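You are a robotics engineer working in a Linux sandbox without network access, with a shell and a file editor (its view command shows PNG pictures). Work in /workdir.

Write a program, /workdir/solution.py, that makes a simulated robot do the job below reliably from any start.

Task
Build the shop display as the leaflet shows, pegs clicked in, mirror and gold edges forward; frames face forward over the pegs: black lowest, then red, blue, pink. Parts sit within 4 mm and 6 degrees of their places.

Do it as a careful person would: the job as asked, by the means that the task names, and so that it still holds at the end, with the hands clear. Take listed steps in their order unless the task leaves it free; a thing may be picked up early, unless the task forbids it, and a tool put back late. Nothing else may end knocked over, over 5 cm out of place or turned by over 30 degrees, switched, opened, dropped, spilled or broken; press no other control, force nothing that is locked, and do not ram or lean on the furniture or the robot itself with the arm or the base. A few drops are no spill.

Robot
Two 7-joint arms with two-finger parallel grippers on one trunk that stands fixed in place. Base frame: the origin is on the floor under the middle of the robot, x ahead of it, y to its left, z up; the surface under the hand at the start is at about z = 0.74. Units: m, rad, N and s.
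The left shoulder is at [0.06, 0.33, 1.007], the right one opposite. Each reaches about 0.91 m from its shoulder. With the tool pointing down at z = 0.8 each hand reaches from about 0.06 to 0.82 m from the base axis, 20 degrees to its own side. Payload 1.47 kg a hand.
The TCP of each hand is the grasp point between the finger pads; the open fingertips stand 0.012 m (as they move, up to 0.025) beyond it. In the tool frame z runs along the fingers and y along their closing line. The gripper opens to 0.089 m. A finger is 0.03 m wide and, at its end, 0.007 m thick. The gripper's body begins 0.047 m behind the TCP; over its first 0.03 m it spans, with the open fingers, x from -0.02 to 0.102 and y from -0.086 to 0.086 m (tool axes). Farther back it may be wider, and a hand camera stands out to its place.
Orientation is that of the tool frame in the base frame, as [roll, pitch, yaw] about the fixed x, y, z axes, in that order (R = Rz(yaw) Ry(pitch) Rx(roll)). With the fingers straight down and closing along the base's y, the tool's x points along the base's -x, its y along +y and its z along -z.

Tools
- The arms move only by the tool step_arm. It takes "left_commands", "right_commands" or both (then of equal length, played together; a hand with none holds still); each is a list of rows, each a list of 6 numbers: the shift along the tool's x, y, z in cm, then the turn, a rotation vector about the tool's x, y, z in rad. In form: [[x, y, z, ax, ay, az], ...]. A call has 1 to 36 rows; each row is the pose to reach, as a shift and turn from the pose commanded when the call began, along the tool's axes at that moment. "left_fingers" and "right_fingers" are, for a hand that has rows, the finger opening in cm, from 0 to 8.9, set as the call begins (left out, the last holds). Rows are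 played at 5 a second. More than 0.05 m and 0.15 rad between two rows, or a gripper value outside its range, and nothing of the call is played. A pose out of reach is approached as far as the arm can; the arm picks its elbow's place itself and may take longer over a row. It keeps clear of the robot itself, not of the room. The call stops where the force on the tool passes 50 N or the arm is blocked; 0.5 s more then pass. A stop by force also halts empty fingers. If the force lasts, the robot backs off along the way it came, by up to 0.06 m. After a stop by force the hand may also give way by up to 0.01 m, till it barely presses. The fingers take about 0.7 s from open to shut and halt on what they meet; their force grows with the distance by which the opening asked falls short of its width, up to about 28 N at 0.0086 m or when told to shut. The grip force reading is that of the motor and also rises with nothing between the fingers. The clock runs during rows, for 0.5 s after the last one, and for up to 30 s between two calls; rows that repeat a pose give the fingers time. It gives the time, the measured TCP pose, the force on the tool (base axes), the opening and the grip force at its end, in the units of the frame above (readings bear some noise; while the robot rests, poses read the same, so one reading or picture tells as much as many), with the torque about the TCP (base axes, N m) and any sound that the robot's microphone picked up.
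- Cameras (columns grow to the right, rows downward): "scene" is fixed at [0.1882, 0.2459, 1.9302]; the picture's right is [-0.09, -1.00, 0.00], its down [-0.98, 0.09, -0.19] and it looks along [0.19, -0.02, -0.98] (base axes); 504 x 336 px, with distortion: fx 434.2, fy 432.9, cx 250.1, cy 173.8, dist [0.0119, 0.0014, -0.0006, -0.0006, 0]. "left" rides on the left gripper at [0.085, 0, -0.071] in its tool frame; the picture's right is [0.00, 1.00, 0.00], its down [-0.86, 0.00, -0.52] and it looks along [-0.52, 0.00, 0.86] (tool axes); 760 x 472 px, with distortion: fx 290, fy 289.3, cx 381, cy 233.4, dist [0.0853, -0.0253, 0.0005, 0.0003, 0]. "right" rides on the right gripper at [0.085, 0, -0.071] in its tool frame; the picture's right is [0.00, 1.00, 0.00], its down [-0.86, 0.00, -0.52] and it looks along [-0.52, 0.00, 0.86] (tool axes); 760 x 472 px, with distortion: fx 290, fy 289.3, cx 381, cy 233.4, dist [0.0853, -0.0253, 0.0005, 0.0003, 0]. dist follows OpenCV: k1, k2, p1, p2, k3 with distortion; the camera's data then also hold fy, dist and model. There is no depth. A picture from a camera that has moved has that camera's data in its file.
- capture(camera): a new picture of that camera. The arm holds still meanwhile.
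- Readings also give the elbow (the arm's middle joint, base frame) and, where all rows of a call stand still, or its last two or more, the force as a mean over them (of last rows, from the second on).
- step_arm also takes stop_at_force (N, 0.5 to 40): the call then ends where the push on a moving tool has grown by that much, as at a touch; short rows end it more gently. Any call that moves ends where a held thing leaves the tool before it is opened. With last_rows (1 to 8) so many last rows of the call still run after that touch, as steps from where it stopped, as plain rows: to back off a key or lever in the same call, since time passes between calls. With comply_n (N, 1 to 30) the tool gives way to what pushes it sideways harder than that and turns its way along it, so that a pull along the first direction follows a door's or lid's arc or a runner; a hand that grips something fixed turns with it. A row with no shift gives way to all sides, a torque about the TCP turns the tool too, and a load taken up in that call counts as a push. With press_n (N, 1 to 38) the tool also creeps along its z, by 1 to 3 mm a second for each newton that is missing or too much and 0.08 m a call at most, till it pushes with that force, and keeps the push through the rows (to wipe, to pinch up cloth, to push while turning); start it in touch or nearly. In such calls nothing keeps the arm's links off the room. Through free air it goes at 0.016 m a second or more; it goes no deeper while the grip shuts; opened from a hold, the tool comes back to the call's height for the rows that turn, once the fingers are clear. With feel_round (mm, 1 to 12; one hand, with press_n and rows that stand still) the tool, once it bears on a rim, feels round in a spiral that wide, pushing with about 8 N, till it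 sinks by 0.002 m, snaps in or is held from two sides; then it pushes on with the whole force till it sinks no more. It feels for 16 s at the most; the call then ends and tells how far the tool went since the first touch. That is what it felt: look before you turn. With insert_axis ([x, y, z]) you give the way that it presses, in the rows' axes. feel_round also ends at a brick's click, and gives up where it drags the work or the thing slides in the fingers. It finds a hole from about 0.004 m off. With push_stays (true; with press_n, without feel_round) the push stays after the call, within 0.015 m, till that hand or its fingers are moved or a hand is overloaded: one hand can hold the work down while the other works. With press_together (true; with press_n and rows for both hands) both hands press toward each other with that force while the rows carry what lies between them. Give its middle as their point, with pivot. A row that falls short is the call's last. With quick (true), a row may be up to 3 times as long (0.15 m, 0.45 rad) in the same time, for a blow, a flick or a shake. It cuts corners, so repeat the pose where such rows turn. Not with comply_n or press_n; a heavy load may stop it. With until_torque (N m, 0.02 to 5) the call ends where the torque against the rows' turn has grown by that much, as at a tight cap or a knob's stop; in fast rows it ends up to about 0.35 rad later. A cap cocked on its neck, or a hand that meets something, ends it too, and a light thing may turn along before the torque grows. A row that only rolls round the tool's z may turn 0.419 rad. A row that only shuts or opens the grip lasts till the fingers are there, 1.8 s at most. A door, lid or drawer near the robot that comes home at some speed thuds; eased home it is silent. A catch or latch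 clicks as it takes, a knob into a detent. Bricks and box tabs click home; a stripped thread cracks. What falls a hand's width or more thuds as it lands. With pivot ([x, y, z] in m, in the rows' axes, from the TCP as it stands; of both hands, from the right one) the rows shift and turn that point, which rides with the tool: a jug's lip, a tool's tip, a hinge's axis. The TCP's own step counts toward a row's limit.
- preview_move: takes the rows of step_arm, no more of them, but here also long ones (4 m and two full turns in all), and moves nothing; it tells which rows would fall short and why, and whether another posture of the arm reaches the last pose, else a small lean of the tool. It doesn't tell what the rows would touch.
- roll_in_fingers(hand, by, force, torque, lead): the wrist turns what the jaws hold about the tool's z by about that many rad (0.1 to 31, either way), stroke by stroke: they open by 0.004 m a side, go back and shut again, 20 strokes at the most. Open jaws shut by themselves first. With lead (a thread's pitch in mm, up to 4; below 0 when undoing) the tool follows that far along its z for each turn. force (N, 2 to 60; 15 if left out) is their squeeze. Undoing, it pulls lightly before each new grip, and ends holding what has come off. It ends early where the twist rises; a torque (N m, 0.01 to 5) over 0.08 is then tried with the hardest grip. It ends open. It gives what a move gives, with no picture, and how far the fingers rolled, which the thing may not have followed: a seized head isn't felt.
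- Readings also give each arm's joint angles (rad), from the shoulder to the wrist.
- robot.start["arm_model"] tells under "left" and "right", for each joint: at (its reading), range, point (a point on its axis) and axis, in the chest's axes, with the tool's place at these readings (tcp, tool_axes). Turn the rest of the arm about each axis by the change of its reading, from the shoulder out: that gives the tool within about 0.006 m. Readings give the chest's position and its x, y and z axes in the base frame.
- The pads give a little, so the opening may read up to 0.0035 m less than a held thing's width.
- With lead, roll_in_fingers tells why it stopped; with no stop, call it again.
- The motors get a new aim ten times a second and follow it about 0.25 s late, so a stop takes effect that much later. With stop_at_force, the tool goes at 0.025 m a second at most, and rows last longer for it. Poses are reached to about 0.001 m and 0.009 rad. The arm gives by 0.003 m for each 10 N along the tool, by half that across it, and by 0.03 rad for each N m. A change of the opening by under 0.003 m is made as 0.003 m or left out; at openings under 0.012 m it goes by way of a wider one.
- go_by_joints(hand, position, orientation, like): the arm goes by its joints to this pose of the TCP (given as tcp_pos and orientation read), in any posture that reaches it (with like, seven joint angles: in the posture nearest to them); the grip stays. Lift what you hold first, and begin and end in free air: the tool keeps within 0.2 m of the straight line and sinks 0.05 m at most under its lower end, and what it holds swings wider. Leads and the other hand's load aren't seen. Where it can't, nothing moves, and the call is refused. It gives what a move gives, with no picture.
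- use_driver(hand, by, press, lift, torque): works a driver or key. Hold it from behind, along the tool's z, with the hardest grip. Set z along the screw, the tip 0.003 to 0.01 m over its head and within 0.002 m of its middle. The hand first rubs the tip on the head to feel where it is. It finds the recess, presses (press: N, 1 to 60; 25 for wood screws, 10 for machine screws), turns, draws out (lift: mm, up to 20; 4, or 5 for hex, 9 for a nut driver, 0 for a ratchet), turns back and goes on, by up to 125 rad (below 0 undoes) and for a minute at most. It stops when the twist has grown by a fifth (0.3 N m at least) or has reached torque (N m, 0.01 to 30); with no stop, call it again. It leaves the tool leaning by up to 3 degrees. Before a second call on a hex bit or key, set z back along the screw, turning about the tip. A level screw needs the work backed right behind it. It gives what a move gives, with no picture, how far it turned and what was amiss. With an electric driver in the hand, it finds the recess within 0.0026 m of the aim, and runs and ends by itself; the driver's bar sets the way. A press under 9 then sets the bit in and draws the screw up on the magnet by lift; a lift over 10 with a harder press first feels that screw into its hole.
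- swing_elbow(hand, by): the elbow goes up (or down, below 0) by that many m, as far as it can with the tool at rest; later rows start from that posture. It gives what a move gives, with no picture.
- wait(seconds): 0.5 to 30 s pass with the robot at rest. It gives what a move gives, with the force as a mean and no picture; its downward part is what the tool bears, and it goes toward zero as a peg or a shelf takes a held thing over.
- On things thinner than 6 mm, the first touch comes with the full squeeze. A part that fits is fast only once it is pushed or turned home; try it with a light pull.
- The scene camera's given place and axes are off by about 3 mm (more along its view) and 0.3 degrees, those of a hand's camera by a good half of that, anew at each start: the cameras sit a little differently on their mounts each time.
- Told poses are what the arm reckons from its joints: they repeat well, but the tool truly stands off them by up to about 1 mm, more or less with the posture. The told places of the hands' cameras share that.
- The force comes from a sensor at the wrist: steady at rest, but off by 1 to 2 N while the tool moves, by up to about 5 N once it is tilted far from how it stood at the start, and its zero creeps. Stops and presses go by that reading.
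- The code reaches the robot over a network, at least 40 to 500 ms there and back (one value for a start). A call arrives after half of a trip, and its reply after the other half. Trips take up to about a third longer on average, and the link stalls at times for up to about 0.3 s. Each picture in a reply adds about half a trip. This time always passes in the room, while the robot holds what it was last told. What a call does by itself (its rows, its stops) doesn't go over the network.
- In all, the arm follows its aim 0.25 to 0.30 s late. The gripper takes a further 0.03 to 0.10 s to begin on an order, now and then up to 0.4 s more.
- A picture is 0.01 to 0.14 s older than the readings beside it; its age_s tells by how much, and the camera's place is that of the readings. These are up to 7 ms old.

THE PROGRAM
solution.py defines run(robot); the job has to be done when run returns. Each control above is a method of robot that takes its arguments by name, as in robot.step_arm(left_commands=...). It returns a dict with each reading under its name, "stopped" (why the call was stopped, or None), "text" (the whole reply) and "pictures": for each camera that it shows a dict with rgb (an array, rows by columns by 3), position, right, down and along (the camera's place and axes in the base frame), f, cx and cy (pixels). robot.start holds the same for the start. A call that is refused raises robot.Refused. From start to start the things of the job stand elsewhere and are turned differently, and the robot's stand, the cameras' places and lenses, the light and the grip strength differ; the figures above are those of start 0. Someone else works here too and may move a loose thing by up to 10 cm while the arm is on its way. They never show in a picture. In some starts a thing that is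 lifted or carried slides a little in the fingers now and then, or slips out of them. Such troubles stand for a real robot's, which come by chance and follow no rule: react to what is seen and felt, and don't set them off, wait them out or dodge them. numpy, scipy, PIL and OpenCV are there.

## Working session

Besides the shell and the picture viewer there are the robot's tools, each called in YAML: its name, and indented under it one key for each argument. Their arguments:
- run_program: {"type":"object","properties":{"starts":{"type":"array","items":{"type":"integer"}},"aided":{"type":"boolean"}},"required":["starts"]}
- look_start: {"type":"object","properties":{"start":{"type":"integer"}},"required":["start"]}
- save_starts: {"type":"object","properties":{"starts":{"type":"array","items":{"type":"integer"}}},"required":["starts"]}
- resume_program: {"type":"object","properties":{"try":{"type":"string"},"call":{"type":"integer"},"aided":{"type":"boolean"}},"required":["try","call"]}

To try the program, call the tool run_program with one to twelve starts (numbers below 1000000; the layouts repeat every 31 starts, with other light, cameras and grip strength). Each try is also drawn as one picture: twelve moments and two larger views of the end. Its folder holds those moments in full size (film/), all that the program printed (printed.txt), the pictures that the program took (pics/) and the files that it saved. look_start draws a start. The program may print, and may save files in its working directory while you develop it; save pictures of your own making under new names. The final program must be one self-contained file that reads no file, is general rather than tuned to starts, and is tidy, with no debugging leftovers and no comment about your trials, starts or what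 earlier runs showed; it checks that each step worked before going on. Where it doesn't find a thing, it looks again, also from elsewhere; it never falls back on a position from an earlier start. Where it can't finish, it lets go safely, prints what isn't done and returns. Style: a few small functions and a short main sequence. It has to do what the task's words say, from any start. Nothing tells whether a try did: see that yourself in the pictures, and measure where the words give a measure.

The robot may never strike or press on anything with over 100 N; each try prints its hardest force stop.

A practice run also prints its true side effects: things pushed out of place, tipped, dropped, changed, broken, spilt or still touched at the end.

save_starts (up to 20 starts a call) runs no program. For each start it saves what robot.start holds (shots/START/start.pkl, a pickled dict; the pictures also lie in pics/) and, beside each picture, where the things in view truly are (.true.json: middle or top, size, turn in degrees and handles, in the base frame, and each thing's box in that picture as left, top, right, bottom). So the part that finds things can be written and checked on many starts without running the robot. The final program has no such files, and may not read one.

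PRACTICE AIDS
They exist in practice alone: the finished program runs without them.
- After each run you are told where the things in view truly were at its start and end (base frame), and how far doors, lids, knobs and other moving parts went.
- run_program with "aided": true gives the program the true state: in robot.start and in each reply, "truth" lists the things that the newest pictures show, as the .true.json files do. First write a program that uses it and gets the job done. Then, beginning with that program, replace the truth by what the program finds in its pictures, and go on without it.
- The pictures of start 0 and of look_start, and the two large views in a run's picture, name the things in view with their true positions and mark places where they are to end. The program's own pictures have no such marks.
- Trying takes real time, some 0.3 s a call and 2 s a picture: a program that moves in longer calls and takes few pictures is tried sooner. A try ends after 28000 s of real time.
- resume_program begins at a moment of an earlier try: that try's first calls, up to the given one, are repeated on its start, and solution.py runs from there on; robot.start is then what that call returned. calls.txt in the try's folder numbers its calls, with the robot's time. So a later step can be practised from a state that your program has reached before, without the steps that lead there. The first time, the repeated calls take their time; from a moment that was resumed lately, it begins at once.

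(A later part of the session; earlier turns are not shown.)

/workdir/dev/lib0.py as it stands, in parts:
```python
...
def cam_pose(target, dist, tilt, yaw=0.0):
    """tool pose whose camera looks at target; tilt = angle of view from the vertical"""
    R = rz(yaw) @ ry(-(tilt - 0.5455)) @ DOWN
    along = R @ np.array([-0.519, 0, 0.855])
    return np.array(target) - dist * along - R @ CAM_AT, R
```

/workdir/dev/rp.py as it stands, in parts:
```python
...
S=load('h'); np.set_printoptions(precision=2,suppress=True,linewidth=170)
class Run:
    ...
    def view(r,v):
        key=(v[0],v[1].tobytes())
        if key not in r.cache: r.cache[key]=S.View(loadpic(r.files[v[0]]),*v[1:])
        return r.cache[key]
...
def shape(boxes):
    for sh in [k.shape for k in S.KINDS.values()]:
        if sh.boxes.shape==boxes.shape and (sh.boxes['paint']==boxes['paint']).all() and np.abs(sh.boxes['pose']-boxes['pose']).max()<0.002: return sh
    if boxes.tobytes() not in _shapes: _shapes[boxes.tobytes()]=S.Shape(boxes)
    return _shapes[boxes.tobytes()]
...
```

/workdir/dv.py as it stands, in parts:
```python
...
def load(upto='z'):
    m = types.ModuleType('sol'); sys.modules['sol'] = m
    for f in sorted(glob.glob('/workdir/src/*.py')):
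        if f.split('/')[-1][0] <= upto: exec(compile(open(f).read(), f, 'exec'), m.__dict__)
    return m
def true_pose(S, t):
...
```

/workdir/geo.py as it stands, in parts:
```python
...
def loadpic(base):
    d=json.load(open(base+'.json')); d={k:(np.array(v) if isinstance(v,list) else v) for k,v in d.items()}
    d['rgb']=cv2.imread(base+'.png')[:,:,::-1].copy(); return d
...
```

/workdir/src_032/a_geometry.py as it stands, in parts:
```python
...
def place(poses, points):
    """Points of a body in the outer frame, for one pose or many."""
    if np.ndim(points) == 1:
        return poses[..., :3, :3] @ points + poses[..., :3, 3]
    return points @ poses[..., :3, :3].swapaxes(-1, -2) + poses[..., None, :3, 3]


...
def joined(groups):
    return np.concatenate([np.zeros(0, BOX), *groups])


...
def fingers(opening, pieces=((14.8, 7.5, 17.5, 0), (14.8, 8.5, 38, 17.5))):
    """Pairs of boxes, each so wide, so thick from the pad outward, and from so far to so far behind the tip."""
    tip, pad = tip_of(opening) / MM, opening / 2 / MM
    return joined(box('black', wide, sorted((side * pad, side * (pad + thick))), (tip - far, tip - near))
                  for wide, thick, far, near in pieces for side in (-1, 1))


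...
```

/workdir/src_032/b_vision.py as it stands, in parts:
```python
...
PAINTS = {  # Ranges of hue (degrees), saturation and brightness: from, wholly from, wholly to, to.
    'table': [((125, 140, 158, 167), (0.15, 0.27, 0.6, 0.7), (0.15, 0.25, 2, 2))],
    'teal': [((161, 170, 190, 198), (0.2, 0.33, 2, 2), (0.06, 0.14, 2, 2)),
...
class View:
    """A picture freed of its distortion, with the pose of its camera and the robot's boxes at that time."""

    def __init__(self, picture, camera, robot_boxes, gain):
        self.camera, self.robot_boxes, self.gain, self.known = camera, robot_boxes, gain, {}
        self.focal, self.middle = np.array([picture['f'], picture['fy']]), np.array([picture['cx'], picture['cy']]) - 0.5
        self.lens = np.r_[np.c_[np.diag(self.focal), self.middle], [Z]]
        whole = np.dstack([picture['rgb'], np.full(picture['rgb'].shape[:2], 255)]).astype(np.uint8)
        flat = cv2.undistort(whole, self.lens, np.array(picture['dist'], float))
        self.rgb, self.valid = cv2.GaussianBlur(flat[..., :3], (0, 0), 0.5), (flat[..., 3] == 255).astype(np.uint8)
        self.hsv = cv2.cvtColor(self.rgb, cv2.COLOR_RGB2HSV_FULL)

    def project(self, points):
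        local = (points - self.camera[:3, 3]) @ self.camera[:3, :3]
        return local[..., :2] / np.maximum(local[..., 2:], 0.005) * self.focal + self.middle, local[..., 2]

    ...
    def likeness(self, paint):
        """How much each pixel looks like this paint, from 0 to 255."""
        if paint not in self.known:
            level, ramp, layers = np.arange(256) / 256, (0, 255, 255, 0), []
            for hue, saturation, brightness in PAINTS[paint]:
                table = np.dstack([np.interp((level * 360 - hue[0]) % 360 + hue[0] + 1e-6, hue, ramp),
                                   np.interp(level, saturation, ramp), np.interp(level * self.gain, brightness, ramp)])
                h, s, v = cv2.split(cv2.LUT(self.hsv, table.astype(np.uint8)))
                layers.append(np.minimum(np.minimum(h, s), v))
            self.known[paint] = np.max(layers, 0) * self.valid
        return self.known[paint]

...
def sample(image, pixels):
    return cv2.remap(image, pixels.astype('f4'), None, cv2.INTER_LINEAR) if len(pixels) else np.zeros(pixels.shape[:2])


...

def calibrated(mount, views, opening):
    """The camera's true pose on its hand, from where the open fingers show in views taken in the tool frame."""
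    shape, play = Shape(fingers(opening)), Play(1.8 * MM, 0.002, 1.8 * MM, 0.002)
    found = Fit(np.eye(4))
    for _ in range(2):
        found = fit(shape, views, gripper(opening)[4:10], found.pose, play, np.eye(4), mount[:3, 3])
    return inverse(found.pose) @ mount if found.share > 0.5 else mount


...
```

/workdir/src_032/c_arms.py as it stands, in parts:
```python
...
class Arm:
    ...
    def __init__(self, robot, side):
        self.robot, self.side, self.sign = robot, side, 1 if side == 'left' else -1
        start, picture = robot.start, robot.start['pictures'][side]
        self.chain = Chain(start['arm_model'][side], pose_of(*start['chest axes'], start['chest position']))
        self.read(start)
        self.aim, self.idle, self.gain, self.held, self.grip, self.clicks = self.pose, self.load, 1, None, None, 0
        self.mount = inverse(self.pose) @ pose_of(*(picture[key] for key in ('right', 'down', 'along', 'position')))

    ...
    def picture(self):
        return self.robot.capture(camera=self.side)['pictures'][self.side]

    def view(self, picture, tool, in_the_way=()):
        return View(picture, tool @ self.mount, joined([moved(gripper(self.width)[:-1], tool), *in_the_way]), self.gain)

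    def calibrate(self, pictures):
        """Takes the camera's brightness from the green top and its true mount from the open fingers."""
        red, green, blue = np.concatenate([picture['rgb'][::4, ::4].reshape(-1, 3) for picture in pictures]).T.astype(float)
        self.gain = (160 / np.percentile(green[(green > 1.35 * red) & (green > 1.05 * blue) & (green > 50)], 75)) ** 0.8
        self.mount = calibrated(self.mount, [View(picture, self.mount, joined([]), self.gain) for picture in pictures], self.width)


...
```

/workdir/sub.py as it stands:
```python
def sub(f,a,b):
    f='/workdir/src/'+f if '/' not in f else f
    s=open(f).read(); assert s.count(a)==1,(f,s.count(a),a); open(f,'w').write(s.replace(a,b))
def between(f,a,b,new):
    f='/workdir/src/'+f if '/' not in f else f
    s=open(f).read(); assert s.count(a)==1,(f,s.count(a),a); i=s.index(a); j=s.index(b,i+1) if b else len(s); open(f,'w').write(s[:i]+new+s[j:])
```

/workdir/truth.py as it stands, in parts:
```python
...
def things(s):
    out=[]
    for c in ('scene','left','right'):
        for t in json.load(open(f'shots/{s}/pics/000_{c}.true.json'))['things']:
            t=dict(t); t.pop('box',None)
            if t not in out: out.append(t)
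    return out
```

View /workdir/view/a.png

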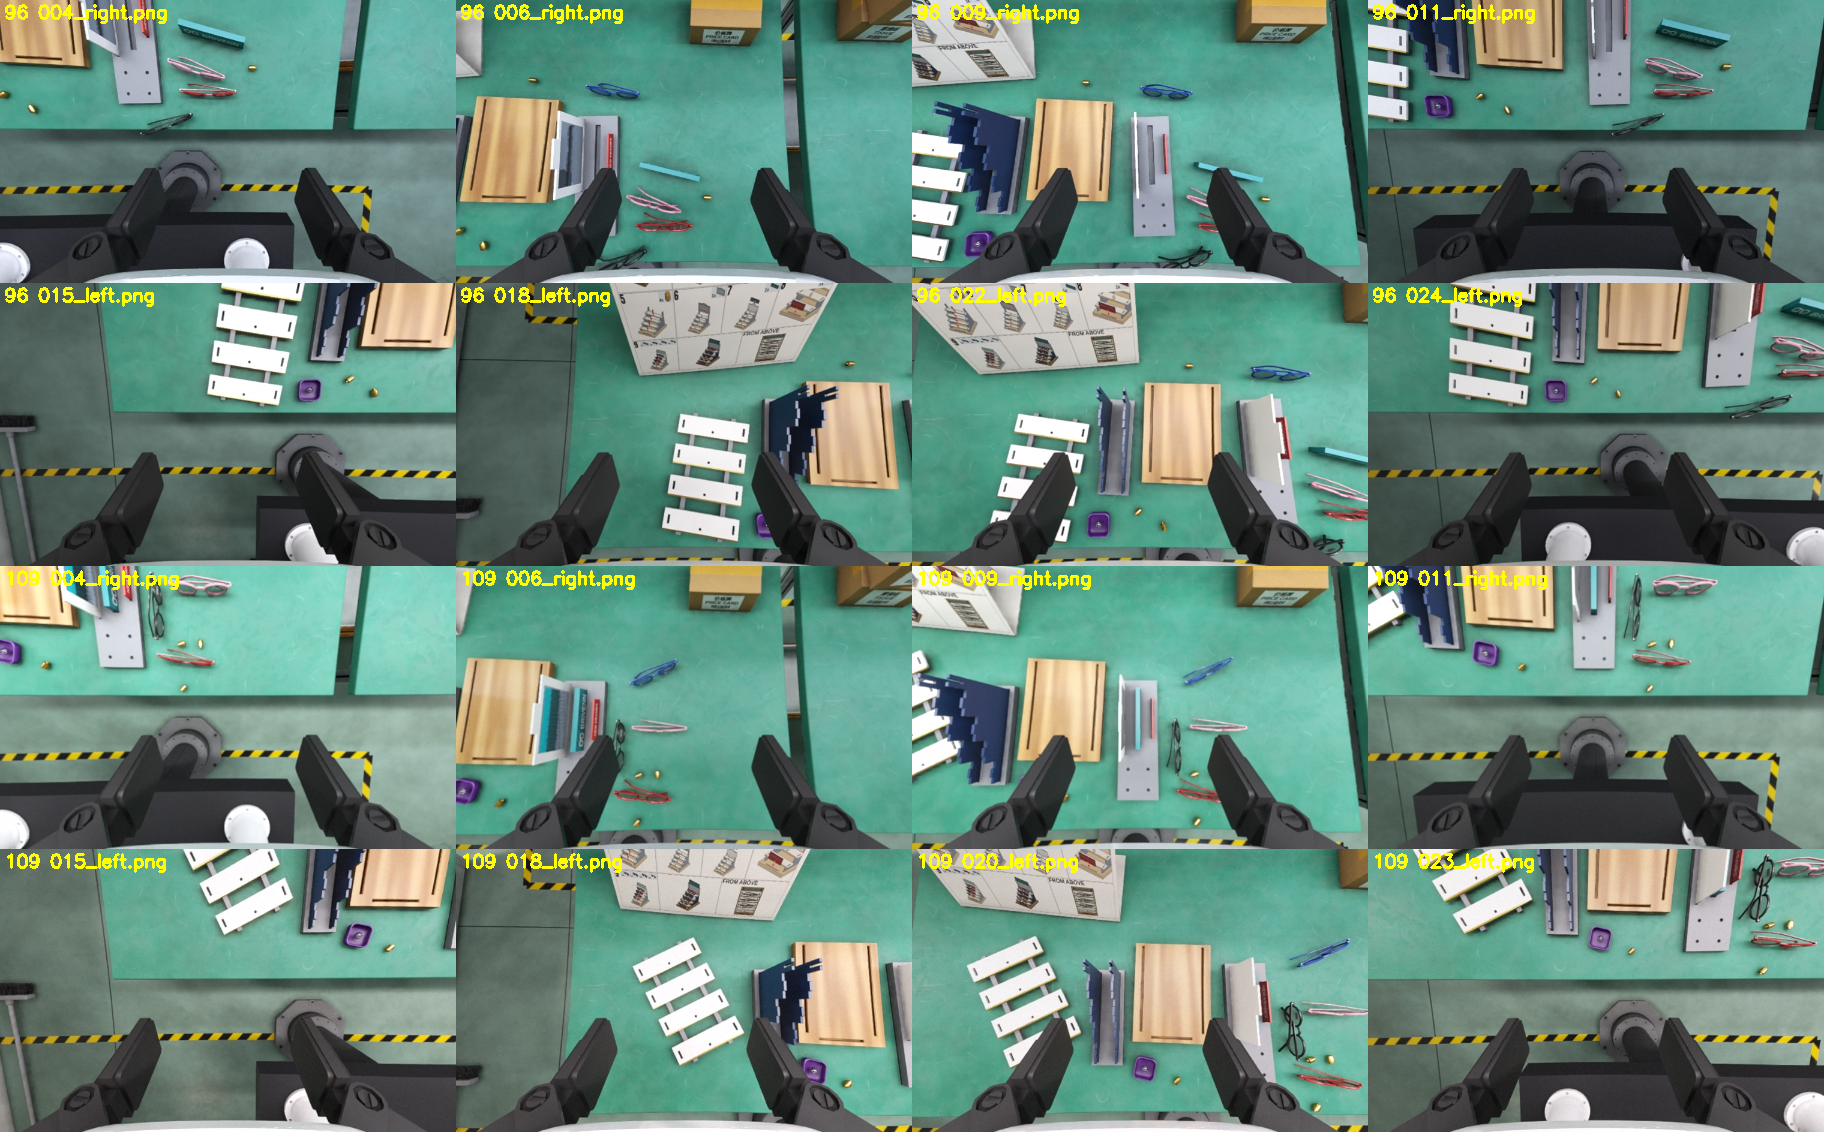

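```bash
cd /workdir/dev; cat > hue.py <<'E'
from rp import *
import glob
for d in sorted(glob.glob('/workdir/runs/03[12]_*')):
    name=d.split('/')[-1]; r=Run(name); e=[e for e in r.ev if e['kind']=='find'][0]; vs=[r.view(v) for v in e['views']]
    st=[e for e in r.ev if e['kind']=='state'][0]; o=st['outline']
    out=f"{name} x {o[:,0].min():.2f}..{o[:,0].max():.2f} y {o[:,1].min():.2f}..{o[:,1].max():.2f} "
    for half in (vs[:4],vs[4:]):
        hsv=np.concatenate([v.hsv[::3,::3].reshape(-1,3) for v in half]).astype(float); rgb=np.concatenate([v.rgb[::3,::3].reshape(-1,3) for v in half]).astype(float)
        m=(rgb[:,1]>1.35*rgb[:,0])&(rgb[:,1]>1.05*rgb[:,2])&(rgb[:,1]>50); w=(rgb.min(1)>170)&(rgb.max(1)<250)&(np.ptp(rgb,axis=1)<40)
        out+=f"| hue {np.percentile(hsv[m,0]*360/256,[5,50,95]).round()} sat {np.percentile(hsv[m,1],[5,50,95]).round()} med {np.median(rgb[m],0)} white {np.median(rgb[w],0)} "
    print(out)
E
OMP_NUM_THREADS=1 python hue.py
```

```text
031_start64 x 0.23..0.96 y -0.44..0.94 | hue [146. 150. 156.] sat [ 98. 115. 137.] med [ 81. 148. 115.] white [200. 200. 189.] | hue [142. 149. 153.] sat [ 91. 113. 132.] med [ 75. 136. 104.] white [223. 218. 208.] 
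031_start69 x 0.44..1.13 y -0.60..0.79 | hue [149. 153. 158.] sat [ 89. 109. 136.] med [ 74. 131. 106.] white [222. 214. 208.] | hue [150. 155. 159.] sat [ 90. 114. 138.] med [ 65. 120.  97.] white [210. 209. 204.] 
031_start76 x 0.44..1.12 y -0.44..0.94 | hue [153. 159. 160.] sat [ 83. 103. 139.] med [100. 166. 142.] white [189. 193. 181.] | hue [155. 162. 165.] sat [ 86. 113. 136.] med [ 87. 160. 137.] white [203. 207. 202.] 
031_start88 x 0.34..1.07 y -0.44..0.94 | hue [135. 141. 150.] sat [ 87. 104. 135.] med [ 77. 132.  96.] white [214. 203. 190.] | hue [129. 139. 148.] sat [ 81. 106. 131.] med [ 73. 127.  91.] white [223. 212. 194.] 
032_start100 x 0.44..1.12 y -0.60..0.79 | hue [150. 153. 156.] sat [ 94. 115. 140.] med [ 79. 147. 117.] white [232. 223. 212.] | hue [150. 155. 158.] sat [ 95. 123. 144.] med [ 62. 122.  97.] white [222. 219. 211.] 
032_start104 x 0.34..1.07 y -0.54..0.84 | hue [148. 152. 156.] sat [ 90. 107. 133.] med [ 81. 140. 113.] white [205. 192. 183.] | hue [153. 156. 160.] sat [ 95. 118. 140.] med [ 72. 134. 110.] white [198. 198. 190.] 
032_start107 x 0.44..1.13 y -0.44..0.94 | hue [149. 153. 158.] sat [ 91. 109. 140.] med [ 84. 150. 120.] white [194. 190. 181.] | hue [143. 150. 155.] sat [ 86. 110. 133.] med [ 82. 148. 116.] white [205. 199. 187.] 
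032_start108 x 0.44..1.13 y -0.40..0.99 | hue [143. 149. 153.] sat [ 88. 105. 133.] med [ 88. 151. 118.] white [207. 196. 188.] | hue [142. 149. 153.] sat [ 85. 108. 132.] med [ 76. 133. 103.] white [232. 225. 215.] 
032_start109 x 0.44..1.12 y -0.05..0.84 | hue [160. 165. 167.] sat [ 89. 110. 139.] med [100. 178. 158.] white [202. 206. 210.] | hue [158. 162. 165.] sat [ 80. 104. 128.] med [ 98. 168. 146.] white [209. 204. 202.] 
032_start112 x 0.34..1.07 y -0.60..0.79 | hue [152. 155. 159.] sat [ 95. 113. 138.] med [ 65. 117.  96.] white [210. 205. 202.] | hue [152. 156. 159.] sat [ 92. 115. 135.] med [ 79. 142. 117.] white [209. 206. 196.] 
032_start115 x 0.28..1.01 y -0.55..0.84 | hue [158. 160. 162.] sat [105. 122. 145.] med [ 77. 149. 125.] white [185. 193. 191.] | hue [146. 152. 155.] sat [ 91. 114. 134.] med [ 72. 131. 102.] white [210. 206. 195.] 
032_start121 x 0.28..1.01 y -0.50..0.89 | hue [150. 155. 158.] sat [ 90. 108. 133.] med [101. 176. 144.] white [206. 202. 194.] | hue [146. 152. 155.] sat [ 89. 111. 131.] med [ 88. 157. 124.] white [216. 212. 197.] 
032_start93 x 0.28..1.01 y -0.50..0.89 | hue [152. 155. 159.] sat [ 94. 111. 136.] med [ 93. 166. 135.] white [200. 196. 190.] | hue [148. 153. 156.] sat [ 87. 109. 129.] med [ 83. 145. 117.] white [208. 196. 185.] 
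032_start95 x 0.23..0.96 y -0.44..0.94 | hue [149. 153. 156.] sat [ 86. 105. 130.] med [ 90. 154. 125.] white [202.5 193.  184. ] | hue [145. 150. 153.] sat [ 82. 106. 127.] med [ 82. 141. 111.] white [212. 198. 184.] 
032_start96 x 0.77..1.12 y -0.08..0.84 | hue [165. 167. 172.] sat [103. 120. 146.] med [ 80. 154. 139.] white [202. 207. 210.] | hue [160. 163. 166.] sat [ 90. 117. 138.] med [ 79. 149. 129.] white [201. 198. 194.] 
032_start97 x 0.28..1.01 y -0.44..0.94 | hue [153. 156. 160.] sat [ 96. 112. 137.] med [ 87. 158. 130.] white [200. 198. 191.] | hue [148. 152. 156.] sat [ 88. 111. 133.] med [ 72. 129. 102.] white [219. 212. 203.] 
```

save_starts:
  starts: [1000,1001,1002,1003,1004,1005,1006,1007,1008,1009,1010,1011,1012,1013,1014,1015,1016,1017,1018,1019]

```text
shots/1000: start.pkl, pics/000_scene.true.json, pics/000_right.true.json, pics/000_left.true.json
shots/1001: start.pkl, pics/000_scene.true.json, pics/000_right.true.json, pics/000_left.true.json
shots/1002: start.pkl, pics/000_scene.true.json, pics/000_right.true.json, pics/000_left.true.json
shots/1003: start.pkl, pics/000_scene.true.json, pics/000_right.true.json, pics/000_left.true.json
shots/1004: start.pkl, pics/000_scene.true.json, pics/000_right.true.json, pics/000_left.true.json
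shots/1005: start.pkl, pics/000_scene.true.json, pics/000_right.true.json, pics/000_left.true.json
shots/1006: start.pkl, pics/000_scene.true.json, pics/000_right.true.json, pics/000_left.true.json
shots/1007: start.pkl, pics/000_scene.true.json, pics/000_right.true.json, pics/000_left.true.json
shots/1008: start.pkl, pics/000_scene.true.json, pics/000_right.true.json, pics/000_left.true.json
shots/1009: start.pkl, pics/000_scene.true.json, pics/000_right.true.json, pics/000_left.true.json
shots/1010: start.pkl, pics/000_scene.true.json, pics/000_right.true.json, pics/000_left.true.json
shots/1011: start.pkl, pics/000_scene.true.json, pics/000_right.true.json, pics/000_left.true.json
shots/1012: start.pkl, pics/000_scene.true.json, pics/000_right.true.json, pics/000_left.true.json
shots/1013: start.pkl, pics/000_scene.true.json, pics/000_right.true.json, pics/000_left.true.json
shots/1014: start.pkl, pics/000_scene.true.json, pics/000_right.true.json, pics/000_left.true.json
shots/1015: start.pkl, pics/000_scene.true.json, pics/000_right.true.json, pics/000_left.true.json
shots/1016: start.pkl, pics/000_scene.true.json, pics/000_right.true.json, pics/000_left.true.json
shots/1017: start.pkl, pics/000_scene.true.json, pics/000_right.true.json, pics/000_left.true.json
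shots/1018: start.pkl, pics/000_scene.true.json, pics/000_right.true.json, pics/000_left.true.json
shots/1019: start.pkl, pics/000_scene.true.json, pics/000_right.true.json, pics/000_left.true.json
```

```bash
cd /workdir; ls shots/1000 shots/1000/pics; cat geo.py truth.py dv.py | head -90; cat dev/sv2.py
```

```text
shots/1000:
pics
start.pkl

shots/1000/pics:
000_left.json
000_left.png
000_left.true.json
000_right.json
000_right.png
000_right.true.json
000_scene.json
000_scene.png
000_scene.true.json
import numpy as np, cv2, json, pickle
def loadpic(base):
    d=json.load(open(base+'.json')); d={k:(np.array(v) if isinstance(v,list) else v) for k,v in d.items()}
    d['rgb']=cv2.imread(base+'.png')[:,:,::-1].copy(); return d
def K(p): return np.array([[p['f'],0,p['cx']],[0,p['fy'],p['cy']],[0,0,1.]])
def Rc(p): return np.array([p['right'],p['down'],p['along']]).T
def rays(p,uv):
    n=cv2.undistortPoints(np.array(uv,float).reshape(-1,1,2),K(p),np.array(p['dist'],float)).reshape(-1,2)
    return np.c_[n,np.ones(len(n))]@Rc(p).T
def onz(p,uv,z):
    r=rays(p,uv); return p['position']+r*((z-p['position'][2])/r[:,2:3])
def proj(p,X):
    c=(np.array(X,float).reshape(-1,3)-p['position'])@Rc(p)
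    return cv2.projectPoints(c,np.zeros(3),np.zeros(3),K(p),np.array(p['dist'],float))[0].reshape(-1,2)
def tri(pics,uvs):
    A=np.zeros((3,3));b=np.zeros(3)
    for p,uv in zip(pics,uvs):
        r=rays(p,[uv])[0]; r/=np.linalg.norm(r); M=np.eye(3)-np.outer(r,r); A+=M; b+=M@p['position']
    return np.linalg.solve(A,b)
import json,glob,numpy as np
def things(s):
    out=[]
    for c in ('scene','left','right'):
        for t in json.load(open(f'shots/{s}/pics/000_{c}.true.json'))['things']:
            t=dict(t); t.pop('box',None)
            if t not in out: out.append(t)
    return out
# dev helpers: load the source parts as one module, truth poses, overlays
import glob, numpy as np, cv2, math, types, sys
def load(upto='z'):
    m = types.ModuleType('sol'); sys.modules['sol'] = m
    for f in sorted(glob.glob('/workdir/src/*.py')):
        if f.split('/')[-1][0] <= upto: exec(compile(open(f).read(), f, 'exec'), m.__dict__)
    return m
def true_pose(S, t):
    n = t['name']; yaw = math.radians(t['yaw']); c = np.array(t['centre'], float)
    for key, shape, off in (('plinth', S.PLINTH, 0), ('side', S.PANEL, -math.pi / 2), ('shelf', S.SHELF, 0), ('mirror', S.MIRROR, 0), ('header', S.HEADER, 0), ('plate', S.PLATE, 0)):
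        if key in n:
            T = S.pose(turn=[0, 0, yaw + off]); T[:3, 3] = c - T[:3, :3] @ shape.centre
            T[2, 3] = t['foot_top_z'][0]
            return key, shape, T
    if 'frame' in n: return 'frame', S.FRAMES['blue'], S.pose([c[0], c[1], t['foot_top_z'][0]], [0, 0, yaw])
    if 'peg' in n:
        T = S.pose(turn=[0, 0, yaw]) @ S.pose(turn=[0, math.radians(t['tilt']), 0]); T[:3, 3] = c + [0, 0, 0.0005] - T[:3, :3] @ S.PEG.centre
        return 'peg', S.PEG, T
def green_level(pics):
    c = np.concatenate([p['rgb'][::4, ::4].reshape(-1, 3) for p in pics]).astype(float)
    m = (c[:, 1] > 1.35 * c[:, 0]) & (c[:, 1] > 1.05 * c[:, 2]) & (c[:, 1] > 60)
    return np.percentile(c[m, 1], 75)
def cam_pose(S, p): return S.pose_of(p['right'], p['down'], p['along'], p['position'])
def overlay(S, v, items, others=None, sc=2, reach=3):
    im = cv2.resize(v.rgb[:, :, ::-1].copy(), None, fx=sc, fy=sc, interpolation=cv2.INTER_CUBIC)
    pt = lambda u: tuple(np.round(((u + 0.5) * sc - 0.5) * 16).astype(int))
    for shape, T in items:
        o = S.Outline(v, shape, T, S.joined([]) if others is None else others)
        if len(o.at) < 1: continue
        seen, clear = o.measure(T, reach); px = v.project(S.place(T, o.at))[0]
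        for a, b, c in zip(px, seen, clear):
            cv2.circle(im, pt(a), 16, (0, 255, 255) if c > 0.3 else (0, 0, 255), -1, cv2.LINE_AA, 4)
            if c > 0.3: cv2.line(im, pt(a), pt(b), (255, 0, 255), 1, cv2.LINE_AA, 4)
    return im[::-1, ::-1].copy()
def survey_views(S, s, which=slice(2, None)):
    import pickle; from data import survey
    st = pickle.load(open(f'/workdir/shots/{s}/start.pkl', 'rb')); P = survey(s); cal = {}
    for c in ('left', 'right'):
        T = S.pose(st[c + '_tcp_pos'], S.Rotation.from_euler('xyz', st[c + '_orientation']).as_rotvec())
        m = S.inverse(T) @ cam_pose(S, st['pictures'][c]); pics = [p for k, p in P[2:] if k == c]; g = (160 / green_level(pics)) ** 0.8
        cal[c] = m, S.calibrated(m, [S.View(p, m, S.joined([]), g) for p in pics[:3]], 0.0888), g
    def view(c, p, w=0.0888):
        m, mm, g = cal[c]; tool = cam_pose(S, p) @ S.inverse(m)
        v = S.View(p, tool @ mm, S.moved(S.gripper(w)[:-1], tool), g); v.tool = tool; return v
    return [view(c, p) for c, p in P[which]], view
# survey replayed on the real overview pictures; env SEEDS
import sys,os; sys.path.insert(0,'/workdir/dev')
from rp import *; from truth import things; cv2.setNumThreads(1)
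def real(s):
    d=[d for b in ('023','022','021') for d in glob.glob(f'/workdir/runs/{b}_start{s}')][0]; r=Run(d.split('/')[-1]); e=[e for e in r.ev if e['kind']=='find'][0]
    return r,[r.view(v) for v in e['views']]
def report(s,B):
    TT=[true_pose(S,t) for t in things(s)]; line=''
    for t in B.things:
        key=[k for k in('plinth','side','shelf','mirror','header','plate','frame','peg') if k in t.kind.name and 'rack' not in t.kind.name]; c=t.kind.shape.centre*(key!=['frame'])
        if t.lost: line+=f' | {t.kind.name} LOST'; continue
        C=[T for kk,_,T in TT if [kk]==key]
        if C:
            T=min(C,key=lambda T:np.linalg.norm(S.place(T,c)-S.place(t.pose,c))); d=np.linalg.norm(S.place(T,c)-S.place(t.pose,c))*1000
            a=0 if key==['peg'] else min(np.degrees(S.offset(T@w,t.pose)[1]) for w in t.kind.twins)
            if (d>4 or a>3) and not(key==['peg'] and d>25 and len(C)<4): line+=f' | {t.kind.name} {d:.0f}/{a:.0f}'
    return line
if __name__=='__main__':
  for s in map(int,sys.argv[1:]):
    class R: start=pickle.load(open(f'/workdir/shots/{s}/start.pkl','rb'))
    r,V=real(s); out=[]; first=None
    for seed in range(int(os.environ.get('SEEDS',1))):
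        S.RANDOM=np.random.default_rng(seed); B=S.Bench(R); S.survey(B,V); line=report(s,B)
        if first is None: first=B; pickle.dump((B.outline,[(t.kind.name,t.pose,t.lost) for t in B.things]),open(f'/workdir/view/sv{s}.pkl','wb'))
        else:
            for t in B.things:
                d,a=min((np.linalg.norm(t.centre()-o.centre()),np.degrees(np.arccos(np.clip(t.pose[:3,2]@o.pose[:3,2],-1,1)))) for o in first.things if o.kind is t.kind)
                if d>0.006 or a>30: line+=f' ~{t.kind.name} {d*1000:.0f}/{a:.0f}'
        out.append(line)
    print(f'{s:2d} {len(V)}v',' ;'.join(out),flush=True)
```

```bash
cd /workdir/dev; cat > col.py <<'E'
from rp import *
import glob,json,os
os.chdir('/workdir'); from truth import things
def hsv(c): 
    h=cv2.cvtColor(np.float32([[c]])/255,cv2.COLOR_RGB2HSV)[0,0]; return h
rows=[]
for d in sorted(glob.glob('shots/*'),key=lambda d:int(d.split('/')[1])):
    s=int(d.split('/')[1]); TT=[true_pose(S,t) for t in things(s)]; line=f'{s:5d}'
    for c in ('scene','left','right'):
        p=loadpic(f'{d}/pics/000_{c}'); v=S.View(p,cam_pose(S,p),S.joined([]),1); rgb=v.rgb[::2,::2].reshape(-1,3).astype(float)
        m=(rgb[:,1]>1.35*rgb[:,0])&(rgb[:,1]>1.02*rgb[:,2])&(rgb[:,1]>50); tb=np.median(rgb[m],0); h=hsv(tb); rec=dict(s=s,c=c,table=tb)
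        line+=f' | {h[0]:.0f} {h[1]:.2f} {h[2]:.2f}'
        for key,pts in (('header',[(x,0,40) for x in range(-60,61,6)]),('shelf',[(x,y,5) for x in range(-60,61,20) for y in (0,10)]),('plinth',[(x,y,20) for x in range(-50,51,20) for y in range(-80,81,20)])):
            cols=[]
            for k,sh,T in TT:
                if k==key:
                    px,dep=v.project(S.place(T,np.array(pts)*.001)); ok=(px>3).all(1)&(px<np.array(v.valid.shape[::-1])-3).all(1)
                    if ok.any(): cols+=list(S.sample(v.rgb,px[ok][None])[0])
            if len(cols)>5: rec[key]=np.median(cols,0)
        if 'header' in rec: h=hsv(rec['header']); line+=f' H{h[0]:.0f} {h[1]:.2f} {h[2]:.2f}'
        else: line+=' '*15
        rows.append(rec)
    print(line)
pickle.dump(rows,open('dev/col.pk','wb'))
E
OMP_NUM_THREADS=1 python col.py
```

```text
    0 | 157 0.46 0.46 H173 0.42 0.47 | 154 0.45 0.54 H0 0.00 0.00 | 156 0.46 0.50               
    1 | 150 0.40 0.49 H168 0.40 0.64 | 149 0.43 0.57 H176 0.64 0.74 | 155 0.47 0.51 H181 0.71 0.61
    2 | 153 0.48 0.48 H170 0.50 0.52 | 150 0.46 0.58 H161 0.54 0.62 | 155 0.44 0.63 H179 0.70 0.64
    3 | 149 0.42 0.52 H154 0.39 0.64 | 152 0.44 0.55 H178 0.52 0.67 | 154 0.45 0.54 H179 0.56 0.66
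    4 | 150 0.40 0.63 H175 0.38 0.72 | 152 0.45 0.55 H24 0.02 0.96 | 149 0.41 0.69 H175 0.44 0.65
    5 | 145 0.40 0.56 H164 0.46 0.66 | 152 0.47 0.48 H177 0.66 0.56 | 146 0.45 0.37 H174 0.69 0.32
    6 | 146 0.46 0.45 H172 0.53 0.54 | 151 0.48 0.61 H40 0.20 0.72 | 150 0.44 0.70 H174 0.49 0.79
    7 | 153 0.43 0.55 H171 0.43 0.54 | 146 0.41 0.61 H175 0.55 0.74 | 149 0.44 0.44 H177 0.57 0.55
    8 | 154 0.42 0.47 H174 0.51 0.51 | 156 0.47 0.52 H105 0.13 0.12 | 160 0.47 0.50 H181 0.66 0.49
    9 | 148 0.42 0.61 H173 0.74 0.44 | 154 0.44 0.65 H90 0.07 0.11 | 156 0.44 0.58 H175 0.61 0.61
   10 | 149 0.44 0.48 H165 0.51 0.53 | 150 0.44 0.54 H77 0.24 0.11 | 152 0.45 0.51 H179 0.69 0.49
   11 | 160 0.44 0.51 H176 0.52 0.56 | 157 0.49 0.47 H179 0.67 0.52 | 163 0.49 0.61 H180 0.22 0.07
   12 | 149 0.44 0.45 H172 0.31 0.65 | 144 0.40 0.57 H164 0.46 0.62 | 151 0.43 0.67 H177 0.53 0.78
   13 | 155 0.48 0.51 H176 0.32 0.59 | 153 0.45 0.56 H42 0.15 0.70 | 155 0.46 0.58 H179 0.56 0.65
   14 | 155 0.45 0.71 H175 0.35 0.85 | 148 0.41 0.64 H167 0.26 0.82 | 153 0.43 0.69 H175 0.47 0.78
   15 | 155 0.46 0.52 H177 0.34 0.70 | 152 0.45 0.67 H178 0.58 0.76 | 152 0.43 0.60 H37 0.08 0.80
   16 | 155 0.46 0.54 H179 0.38 0.70 | 153 0.43 0.72 H32 0.27 0.19 | 153 0.45 0.54 H178 0.59 0.60
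   17 | 152 0.46 0.41 H169 0.52 0.40 | 152 0.47 0.53 H179 0.68 0.60 | 152 0.44 0.62 H178 0.68 0.62
   18 | 151 0.44 0.46 H174 0.50 0.58 | 152 0.45 0.53 H179 0.64 0.65 | 148 0.39 0.58 H110 0.22 0.11
   19 | 152 0.49 0.53 H143 0.14 0.73 | 150 0.46 0.45 H173 0.44 0.55 | 153 0.47 0.47 H177 0.59 0.48
   20 | 153 0.43 0.66 H178 0.26 0.86 | 154 0.42 0.64 H177 0.35 0.73 | 154 0.41 0.65 H179 0.51 0.68
   21 | 164 0.50 0.43 H187 0.44 0.49 | 160 0.48 0.59 H184 0.26 0.76 | 160 0.43 0.69 H180 0.50 0.76
   22 | 160 0.49 0.47 H178 0.51 0.61 | 147 0.44 0.48 H170 0.60 0.56 | 156 0.45 0.58 H180 0.67 0.64
   23 | 149 0.44 0.46 H41 0.18 0.61 | 152 0.45 0.50 H176 0.40 0.65 | 152 0.45 0.53 H177 0.55 0.60
   24 | 154 0.42 0.49 H177 0.54 0.54 | 149 0.43 0.50 H178 0.68 0.56 | 152 0.45 0.54 H179 0.70 0.54
   25 | 154 0.43 0.73 H177 0.59 0.76 | 152 0.41 0.64 H178 0.62 0.71 | 156 0.44 0.57 H120 0.15 0.08
   26 | 159 0.47 0.67 H174 0.42 0.44 | 156 0.48 0.49 H178 0.48 0.62 | 156 0.46 0.55 H179 0.53 0.60
   27 | 154 0.46 0.63 H175 0.58 0.71 | 152 0.46 0.57 H178 0.67 0.60 | 151 0.44 0.58 H174 0.57 0.50
   28 | 153 0.44 0.53 H177 0.65 0.44 | 156 0.45 0.54 H174 0.61 0.58 | 148 0.40 0.61 H171 0.63 0.57
   29 | 156 0.43 0.60 H41 0.10 0.75 | 154 0.44 0.55 H181 0.47 0.66 | 163 0.48 0.64 H184 0.60 0.70
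   30 | 157 0.44 0.60 H181 0.28 0.73 | 153 0.49 0.48                | 145 0.43 0.63 H173 0.67 0.61
 1000 | 153 0.41 0.55 H169 0.52 0.54 | 150 0.44 0.53 H175 0.63 0.58 | 148 0.42 0.59 H108 0.25 0.08
 1001 | 164 0.42 0.62 H179 0.51 0.68 | 166 0.50 0.49 H180 0.21 0.07 | 164 0.45 0.62 H183 0.68 0.69
 1002 | 151 0.43 0.55 H173 0.68 0.38 | 150 0.42 0.67 H84 0.18 0.11 | 153 0.41 0.67 H100 0.13 0.09
 1003 | 154 0.43 0.62 H176 0.63 0.47 | 155 0.46 0.56 H180 0.67 0.64 | 156 0.46 0.58 H150 0.11 0.07
 1004 | 158 0.41 0.62 H177 0.28 0.84 | 162 0.48 0.63                | 157 0.41 0.66 H174 0.44 0.74
 1005 | 153 0.48 0.49 H174 0.39 0.58 | 148 0.44 0.50 H60 0.04 0.93 | 141 0.40 0.57 H171 0.53 0.66
 1006 | 150 0.41 0.61 H170 0.31 0.77 | 156 0.51 0.60 H180 0.38 0.84 | 142 0.42 0.60 H167 0.42 0.69
 1007 | 163 0.51 0.51 H180 0.69 0.23 | 158 0.49 0.52 H182 0.65 0.60 | 165 0.53 0.59 H174 0.33 0.12
 1008 | 154 0.44 0.59 H177 0.23 0.76 | 154 0.44 0.70 H42 0.20 0.19 | 153 0.37 0.61 H177 0.51 0.63
 1009 | 151 0.44 0.49 H175 0.54 0.56 | 147 0.43 0.50 H175 0.64 0.55 | 148 0.39 0.60 H178 0.66 0.64
 1010 | 151 0.40 0.61 H174 0.54 0.74 | 154 0.44 0.58 H84 0.12 0.16 | 155 0.43 0.67 H178 0.59 0.63
 1011 | 155 0.48 0.42 H37 0.06 0.91 | 153 0.45 0.49 H178 0.37 0.65 | 159 0.50 0.55 H180 0.60 0.62
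 1012 | 154 0.46 0.46 H38 0.13 0.59 | 152 0.44 0.58 H38 0.31 0.14 | 155 0.45 0.60 H137 0.22 0.13
 1013 | 156 0.50 0.47 H180 0.53 0.59 | 154 0.48 0.45 H174 0.16 0.67 | 150 0.42 0.64 H175 0.48 0.75
 1014 | 155 0.42 0.60 H175 0.53 0.46 | 157 0.46 0.55 H140 0.10 0.11 | 170 0.55 0.62 H186 0.75 0.74
 1015 | 157 0.49 0.46 H180 0.34 0.65 | 153 0.45 0.63 H176 0.35 0.79 | 155 0.44 0.61 H178 0.49 0.66
 1016 | 145 0.40 0.54 H167 0.54 0.55 | 150 0.44 0.58 H177 0.64 0.66 | 141 0.39 0.56 H174 0.66 0.50
 1017 | 146 0.43 0.62 H172 0.63 0.60 | 147 0.44 0.58 H178 0.65 0.60 | 140 0.39 0.57 H90 0.24 0.10
 1018 | 138 0.37 0.60 H159 0.30 0.74 | 148 0.43 0.64 H173 0.31 0.80 | 143 0.39 0.69 H173 0.49 0.76
 1019 | 153 0.43 0.53 H167 0.53 0.59 | 151 0.45 0.54 H177 0.66 0.58 | 155 0.45 0.57 H140 0.26 0.09
```

```bash
cd /workdir/dev; cat > col2.py <<'E'
import pickle,numpy as np
R=pickle.load(open('col.pk','rb'))
def L(c): return np.log(np.array([c[0]/c[1],c[2]/c[1]]))
T=np.array([L(r['table']) for r in R if r['c']!='scene']); print('table',np.exp(T.mean(0)),T.std(0),np.exp(T.min(0)),np.exp(T.max(0)),np.corrcoef(T.T)[0,1])
for key,ok in (('shelf',lambda c:c.min()>120),('plinth',lambda c:c[0]>1.25*c[2] and c[0]>100),('header',lambda c:c[1]>1.6*c[0] and c[1]>90 and c[2]>0.9*c[1])):
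    A=np.array([np.r_[L(r['table']),L(r[key]),r[key][1]] for r in R if key in r and ok(r[key])])
    print(key,len(A),'level',A[:,4].mean())
    for k,n in enumerate(('r/g','b/g')):
        p=np.polyfit(A[:,k],A[:,2+k],1); print('  ',n,'slope',p[0].round(2),'corr',np.corrcoef(A[:,k],A[:,2+k])[0,1].round(2),'std',A[:,2+k].std().round(3),'resid',(A[:,2+k]-np.polyval(p,A[:,k])).std().round(3))
# between cameras of one start
import collections; D=collections.defaultdict(dict)
for r in R: D[r['s']][r['c']]=L(r['table'])
A=np.array([[d['left'],d['right'],d['scene']] for d in D.values()]); print(np.corrcoef(A[:,:,1].T).round(2),np.corrcoef(A[:,:,0].T).round(2))
E
python col2.py
```

```text
table [0.55421892 0.79955468] [0.05433863 0.03899041] [0.45283019 0.73202614] [0.63225806 0.91194969] -0.49429456711189323
shelf 103 level 237.92233009708738
   r/g slope 0.23 corr 0.5 std 0.023 resid 0.02
   b/g slope 0.48 corr 0.76 std 0.021 resid 0.014
plinth 145 level 163.00689655172414
   r/g slope 0.43 corr 0.49 std 0.047 resid 0.041
   b/g slope 1.05 corr 0.53 std 0.076 resid 0.064
header 92 level 155.55978260869566
   r/g slope 0.4 corr 0.1 std 0.216 resid 0.215
   b/g slope 0.57 corr 0.65 std 0.034 resid 0.026
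[[1.   0.68 0.69]
 [0.68 1.   0.66]
 [0.69 0.66 1.  ]] [[1.   0.28 0.22]
 [0.28 1.   0.29]
 [0.22 0.29 1.  ]]
```

```bash
cd /workdir; python - <<'E'
from sub import *
sub('b_vision.py',"""    'table': [((125, 140, 158, 167),""","""    'table': [((120, 135, 165, 178),""")
sub('b_vision.py','''    """A picture freed of its distortion, with the pose of its camera and the robot's boxes at that time."""

    def __init__(self, picture, camera, robot_boxes, gain):
        self.camera, self.robot_boxes, self.gain, self.known = camera, robot_boxes, gain, {}
''','''    """A picture freed of its distortion and colour cast, with the pose of its camera and the robot's boxes at that time."""

    def __init__(self, picture, camera, robot_boxes, gains):
        self.camera, self.robot_boxes, self.gains, self.known = camera, robot_boxes, gains, {}
''')
sub('b_vision.py',"""        whole = np.dstack([picture['rgb'], np.full(picture['rgb'].shape[:2], 255)]).astype(np.uint8)
""","""        balanced = cv2.transform(np.ascontiguousarray(picture['rgb'], np.uint8), np.diag(gains / gains[1]))
        whole = cv2.cvtColor(balanced, cv2.COLOR_RGB2RGBA)
""")
sub('b_vision.py',"level * self.gain,","level * self.gains[1],")
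sub('b_vision.py','''def calibrated(mount''','''def colour_gains(pictures):
    """The factors on red, green and blue that take out a camera's brightness and its warm or cold cast, going by the green top."""
    red, green, blue = np.concatenate([picture['rgb'][::4, ::4].reshape(-1, 3) for picture in pictures]).T.astype(float)
    top = (green > 1.35 * red) & (green > blue) & (green > 50)
    cast = np.median(blue[top] / green[top]) / 0.8
    return (160 / np.percentile(green[top], 75)) ** 0.8 * cast ** np.array([0.5, 0, -0.9])


def calibrated(mount''')
sub('b_vision.py',"""    cast = np.median(blue[top] / green[top]) / 0.8
    return (160 / np.percentile(green[top], 75)) ** 0.8 * cast **""","""    coldness = np.median(blue[top] / green[top]) / 0.8
    return (160 / np.percentile(green[top], 75)) ** 0.8 * coldness **""")
sub('c_arms.py',"self.aim, self.idle, self.gain, self.held, self.grip, self.clicks = self.pose, self.load, 1, None, None, 0","self.aim, self.idle, self.gains, self.held, self.grip, self.clicks = self.pose, self.load, np.ones(3), None, None, 0")
sub('c_arms.py',"*in_the_way]), self.gain)","*in_the_way]), self.gains)")
between('c_arms.py','''        """Takes the camera's brightness from''','''        self.mount = calibrated''','''        """Takes the camera's colours from the green top and its true mount from the open fingers."""
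        self.gains = colour_gains(pictures)
''')
sub('c_arms.py',"joined([]), self.gain) for","joined([]), self.gains) for")
E
grep -n "gain" src/*.py dev/*.py dv.py | cut -c1-200; sed -n '/def calibrate(self/,/^def raised/p' src/c_arms.py; grep -c LOST runs/03[12]_*/log.txt
```

```text
src/b_vision.py:30:    def __init__(self, picture, camera, robot_boxes, gains):
src/b_vision.py:31:        self.camera, self.robot_boxes, self.gains, self.known = camera, robot_boxes, gains, {}
src/b_vision.py:34:        balanced = cv2.transform(np.ascontiguousarray(picture['rgb'], np.uint8), np.diag(gains / gains[1]))
src/b_vision.py:53:                                   np.interp(level, saturation, ramp), np.interp(level * self.gains[1], brightness, ramp)])
src/b_vision.py:293:def colour_gains(pictures):
src/c_arms.py:107:        self.aim, self.idle, self.gains, self.held, self.grip, self.clicks = self.pose, self.load, np.ones(3), None, None, 0
src/c_arms.py:269:        return View(picture, tool @ self.mount, joined([moved(gripper(self.width)[:-1], tool), *in_the_way]), self.gains)
src/c_arms.py:273:        self.gains = colour_gains(pictures)
src/c_arms.py:274:        self.mount = calibrated(self.mount, [View(picture, self.mount, joined([]), self.gains) for picture in pictures], self.width)
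src/e_bench.py:169:    """Finds all things; those that don't show are marked as lost, to be looked for again."""
src/e_bench.py:202:    """Measures a thing again near its last place. It is lost if the views should show it there and don't."""
src/e_bench.py:282:    """Ways in which a dropped thing may lie on these boxes: flat, or askew against something."""
src/e_bench.py:313:    pairs, against = rim['at'][:, None] + rim['out'][:, None] * np.outer((-3 * MM, 3 * MM), (1, 0, 1)), 0
src/e_bench.py:316:        against += front * (0.055 - min(0.12, np.percentile(contrast, 30)))
src/e_bench.py:317:    return turned_round(MIRROR, where) if against > 0.01 else where
src/e_bench.py:321:    """The fit of a part that may lie anyhow. It is taken to lie flat on something unless the views speak against that."""
src/f_plans.py:240:    for spots, gain in (([bench.dish.pose], 3), (dish_spots(bench), 12)):
src/f_plans.py:246:            if costs.min() + gain < stay:
src/g_skills.py:30:    def look_again(tolerance, enough):
src/g_skills.py:39:    view = look_again(0.014, SEEN)
src/g_skills.py:48:            look_again(0.006, 0.7 * SEEN)
src/g_skills.py:187:    """Brings the held part into its seat, looking again at each stage, and lets go once it is seen or felt to be in."""
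src/g_skills.py:193:    def look_again(aside=None):
src/g_skills.py:203:            look_again(True)
src/g_skills.py:206:        look_again(False)
src/g_skills.py:211:        return work_in(arm, kind, goal(0), step) and kind.push and look_again(False) or look_again(True)
src/g_skills.py:216:        look_again()
src/g_skills.py:245:    """Measures a part against its seat."""
src/g_skills.py:256:    """Enters a part in its seat if views of its face show it there. If not, it counts as loose again."""
dev/rp.py:28:        for a,(aim,q,w,m,g) in zip(B.arms,e['arms']): a.aim=a.pose=aim; a.joints=q; a.width=w; a.mount=m; a.gain=g
dev/trace.py:35:            b = a[0]; pickle.dump(dict(kind='state', name=name, call=_T['call'], things=_state(b), outline=b.outline, arms=[(x.aim, x.joints, x.width, x.mount, x.gain) for x in b.arms]
dev/trace.py:76:            pickle.dump(dict(kind=name, call=_T['call'], names=_names(shape), boxes=shape.boxes, views=[(v.file, v.camera, v.robot_boxes, v.gain) for v in views], others=others,
    def calibrate(self, pictures):
        """Takes the camera's colours from the green top and its true mount from the open fingers."""
        self.gains = colour_gains(pictures)
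        self.mount = calibrated(self.mount, [View(picture, self.mount, joined([]), self.gains) for picture in pictures], self.width)


def raised(where, height):
runs/031_start64/log.txt:0
runs/031_start69/log.txt:0
runs/031_start76/log.txt:0
runs/031_start88/log.txt:1
runs/032_start100/log.txt:0
runs/032_start104/log.txt:0
runs/032_start107/log.txt:0
runs/032_start108/log.txt:0
runs/032_start109/log.txt:7
runs/032_start112/log.txt:0
runs/032_start115/log.txt:0
runs/032_start121/log.txt:0
runs/032_start93/log.txt:0
runs/032_start95/log.txt:0
runs/032_start96/log.txt:12
runs/032_start97/log.txt:0
```

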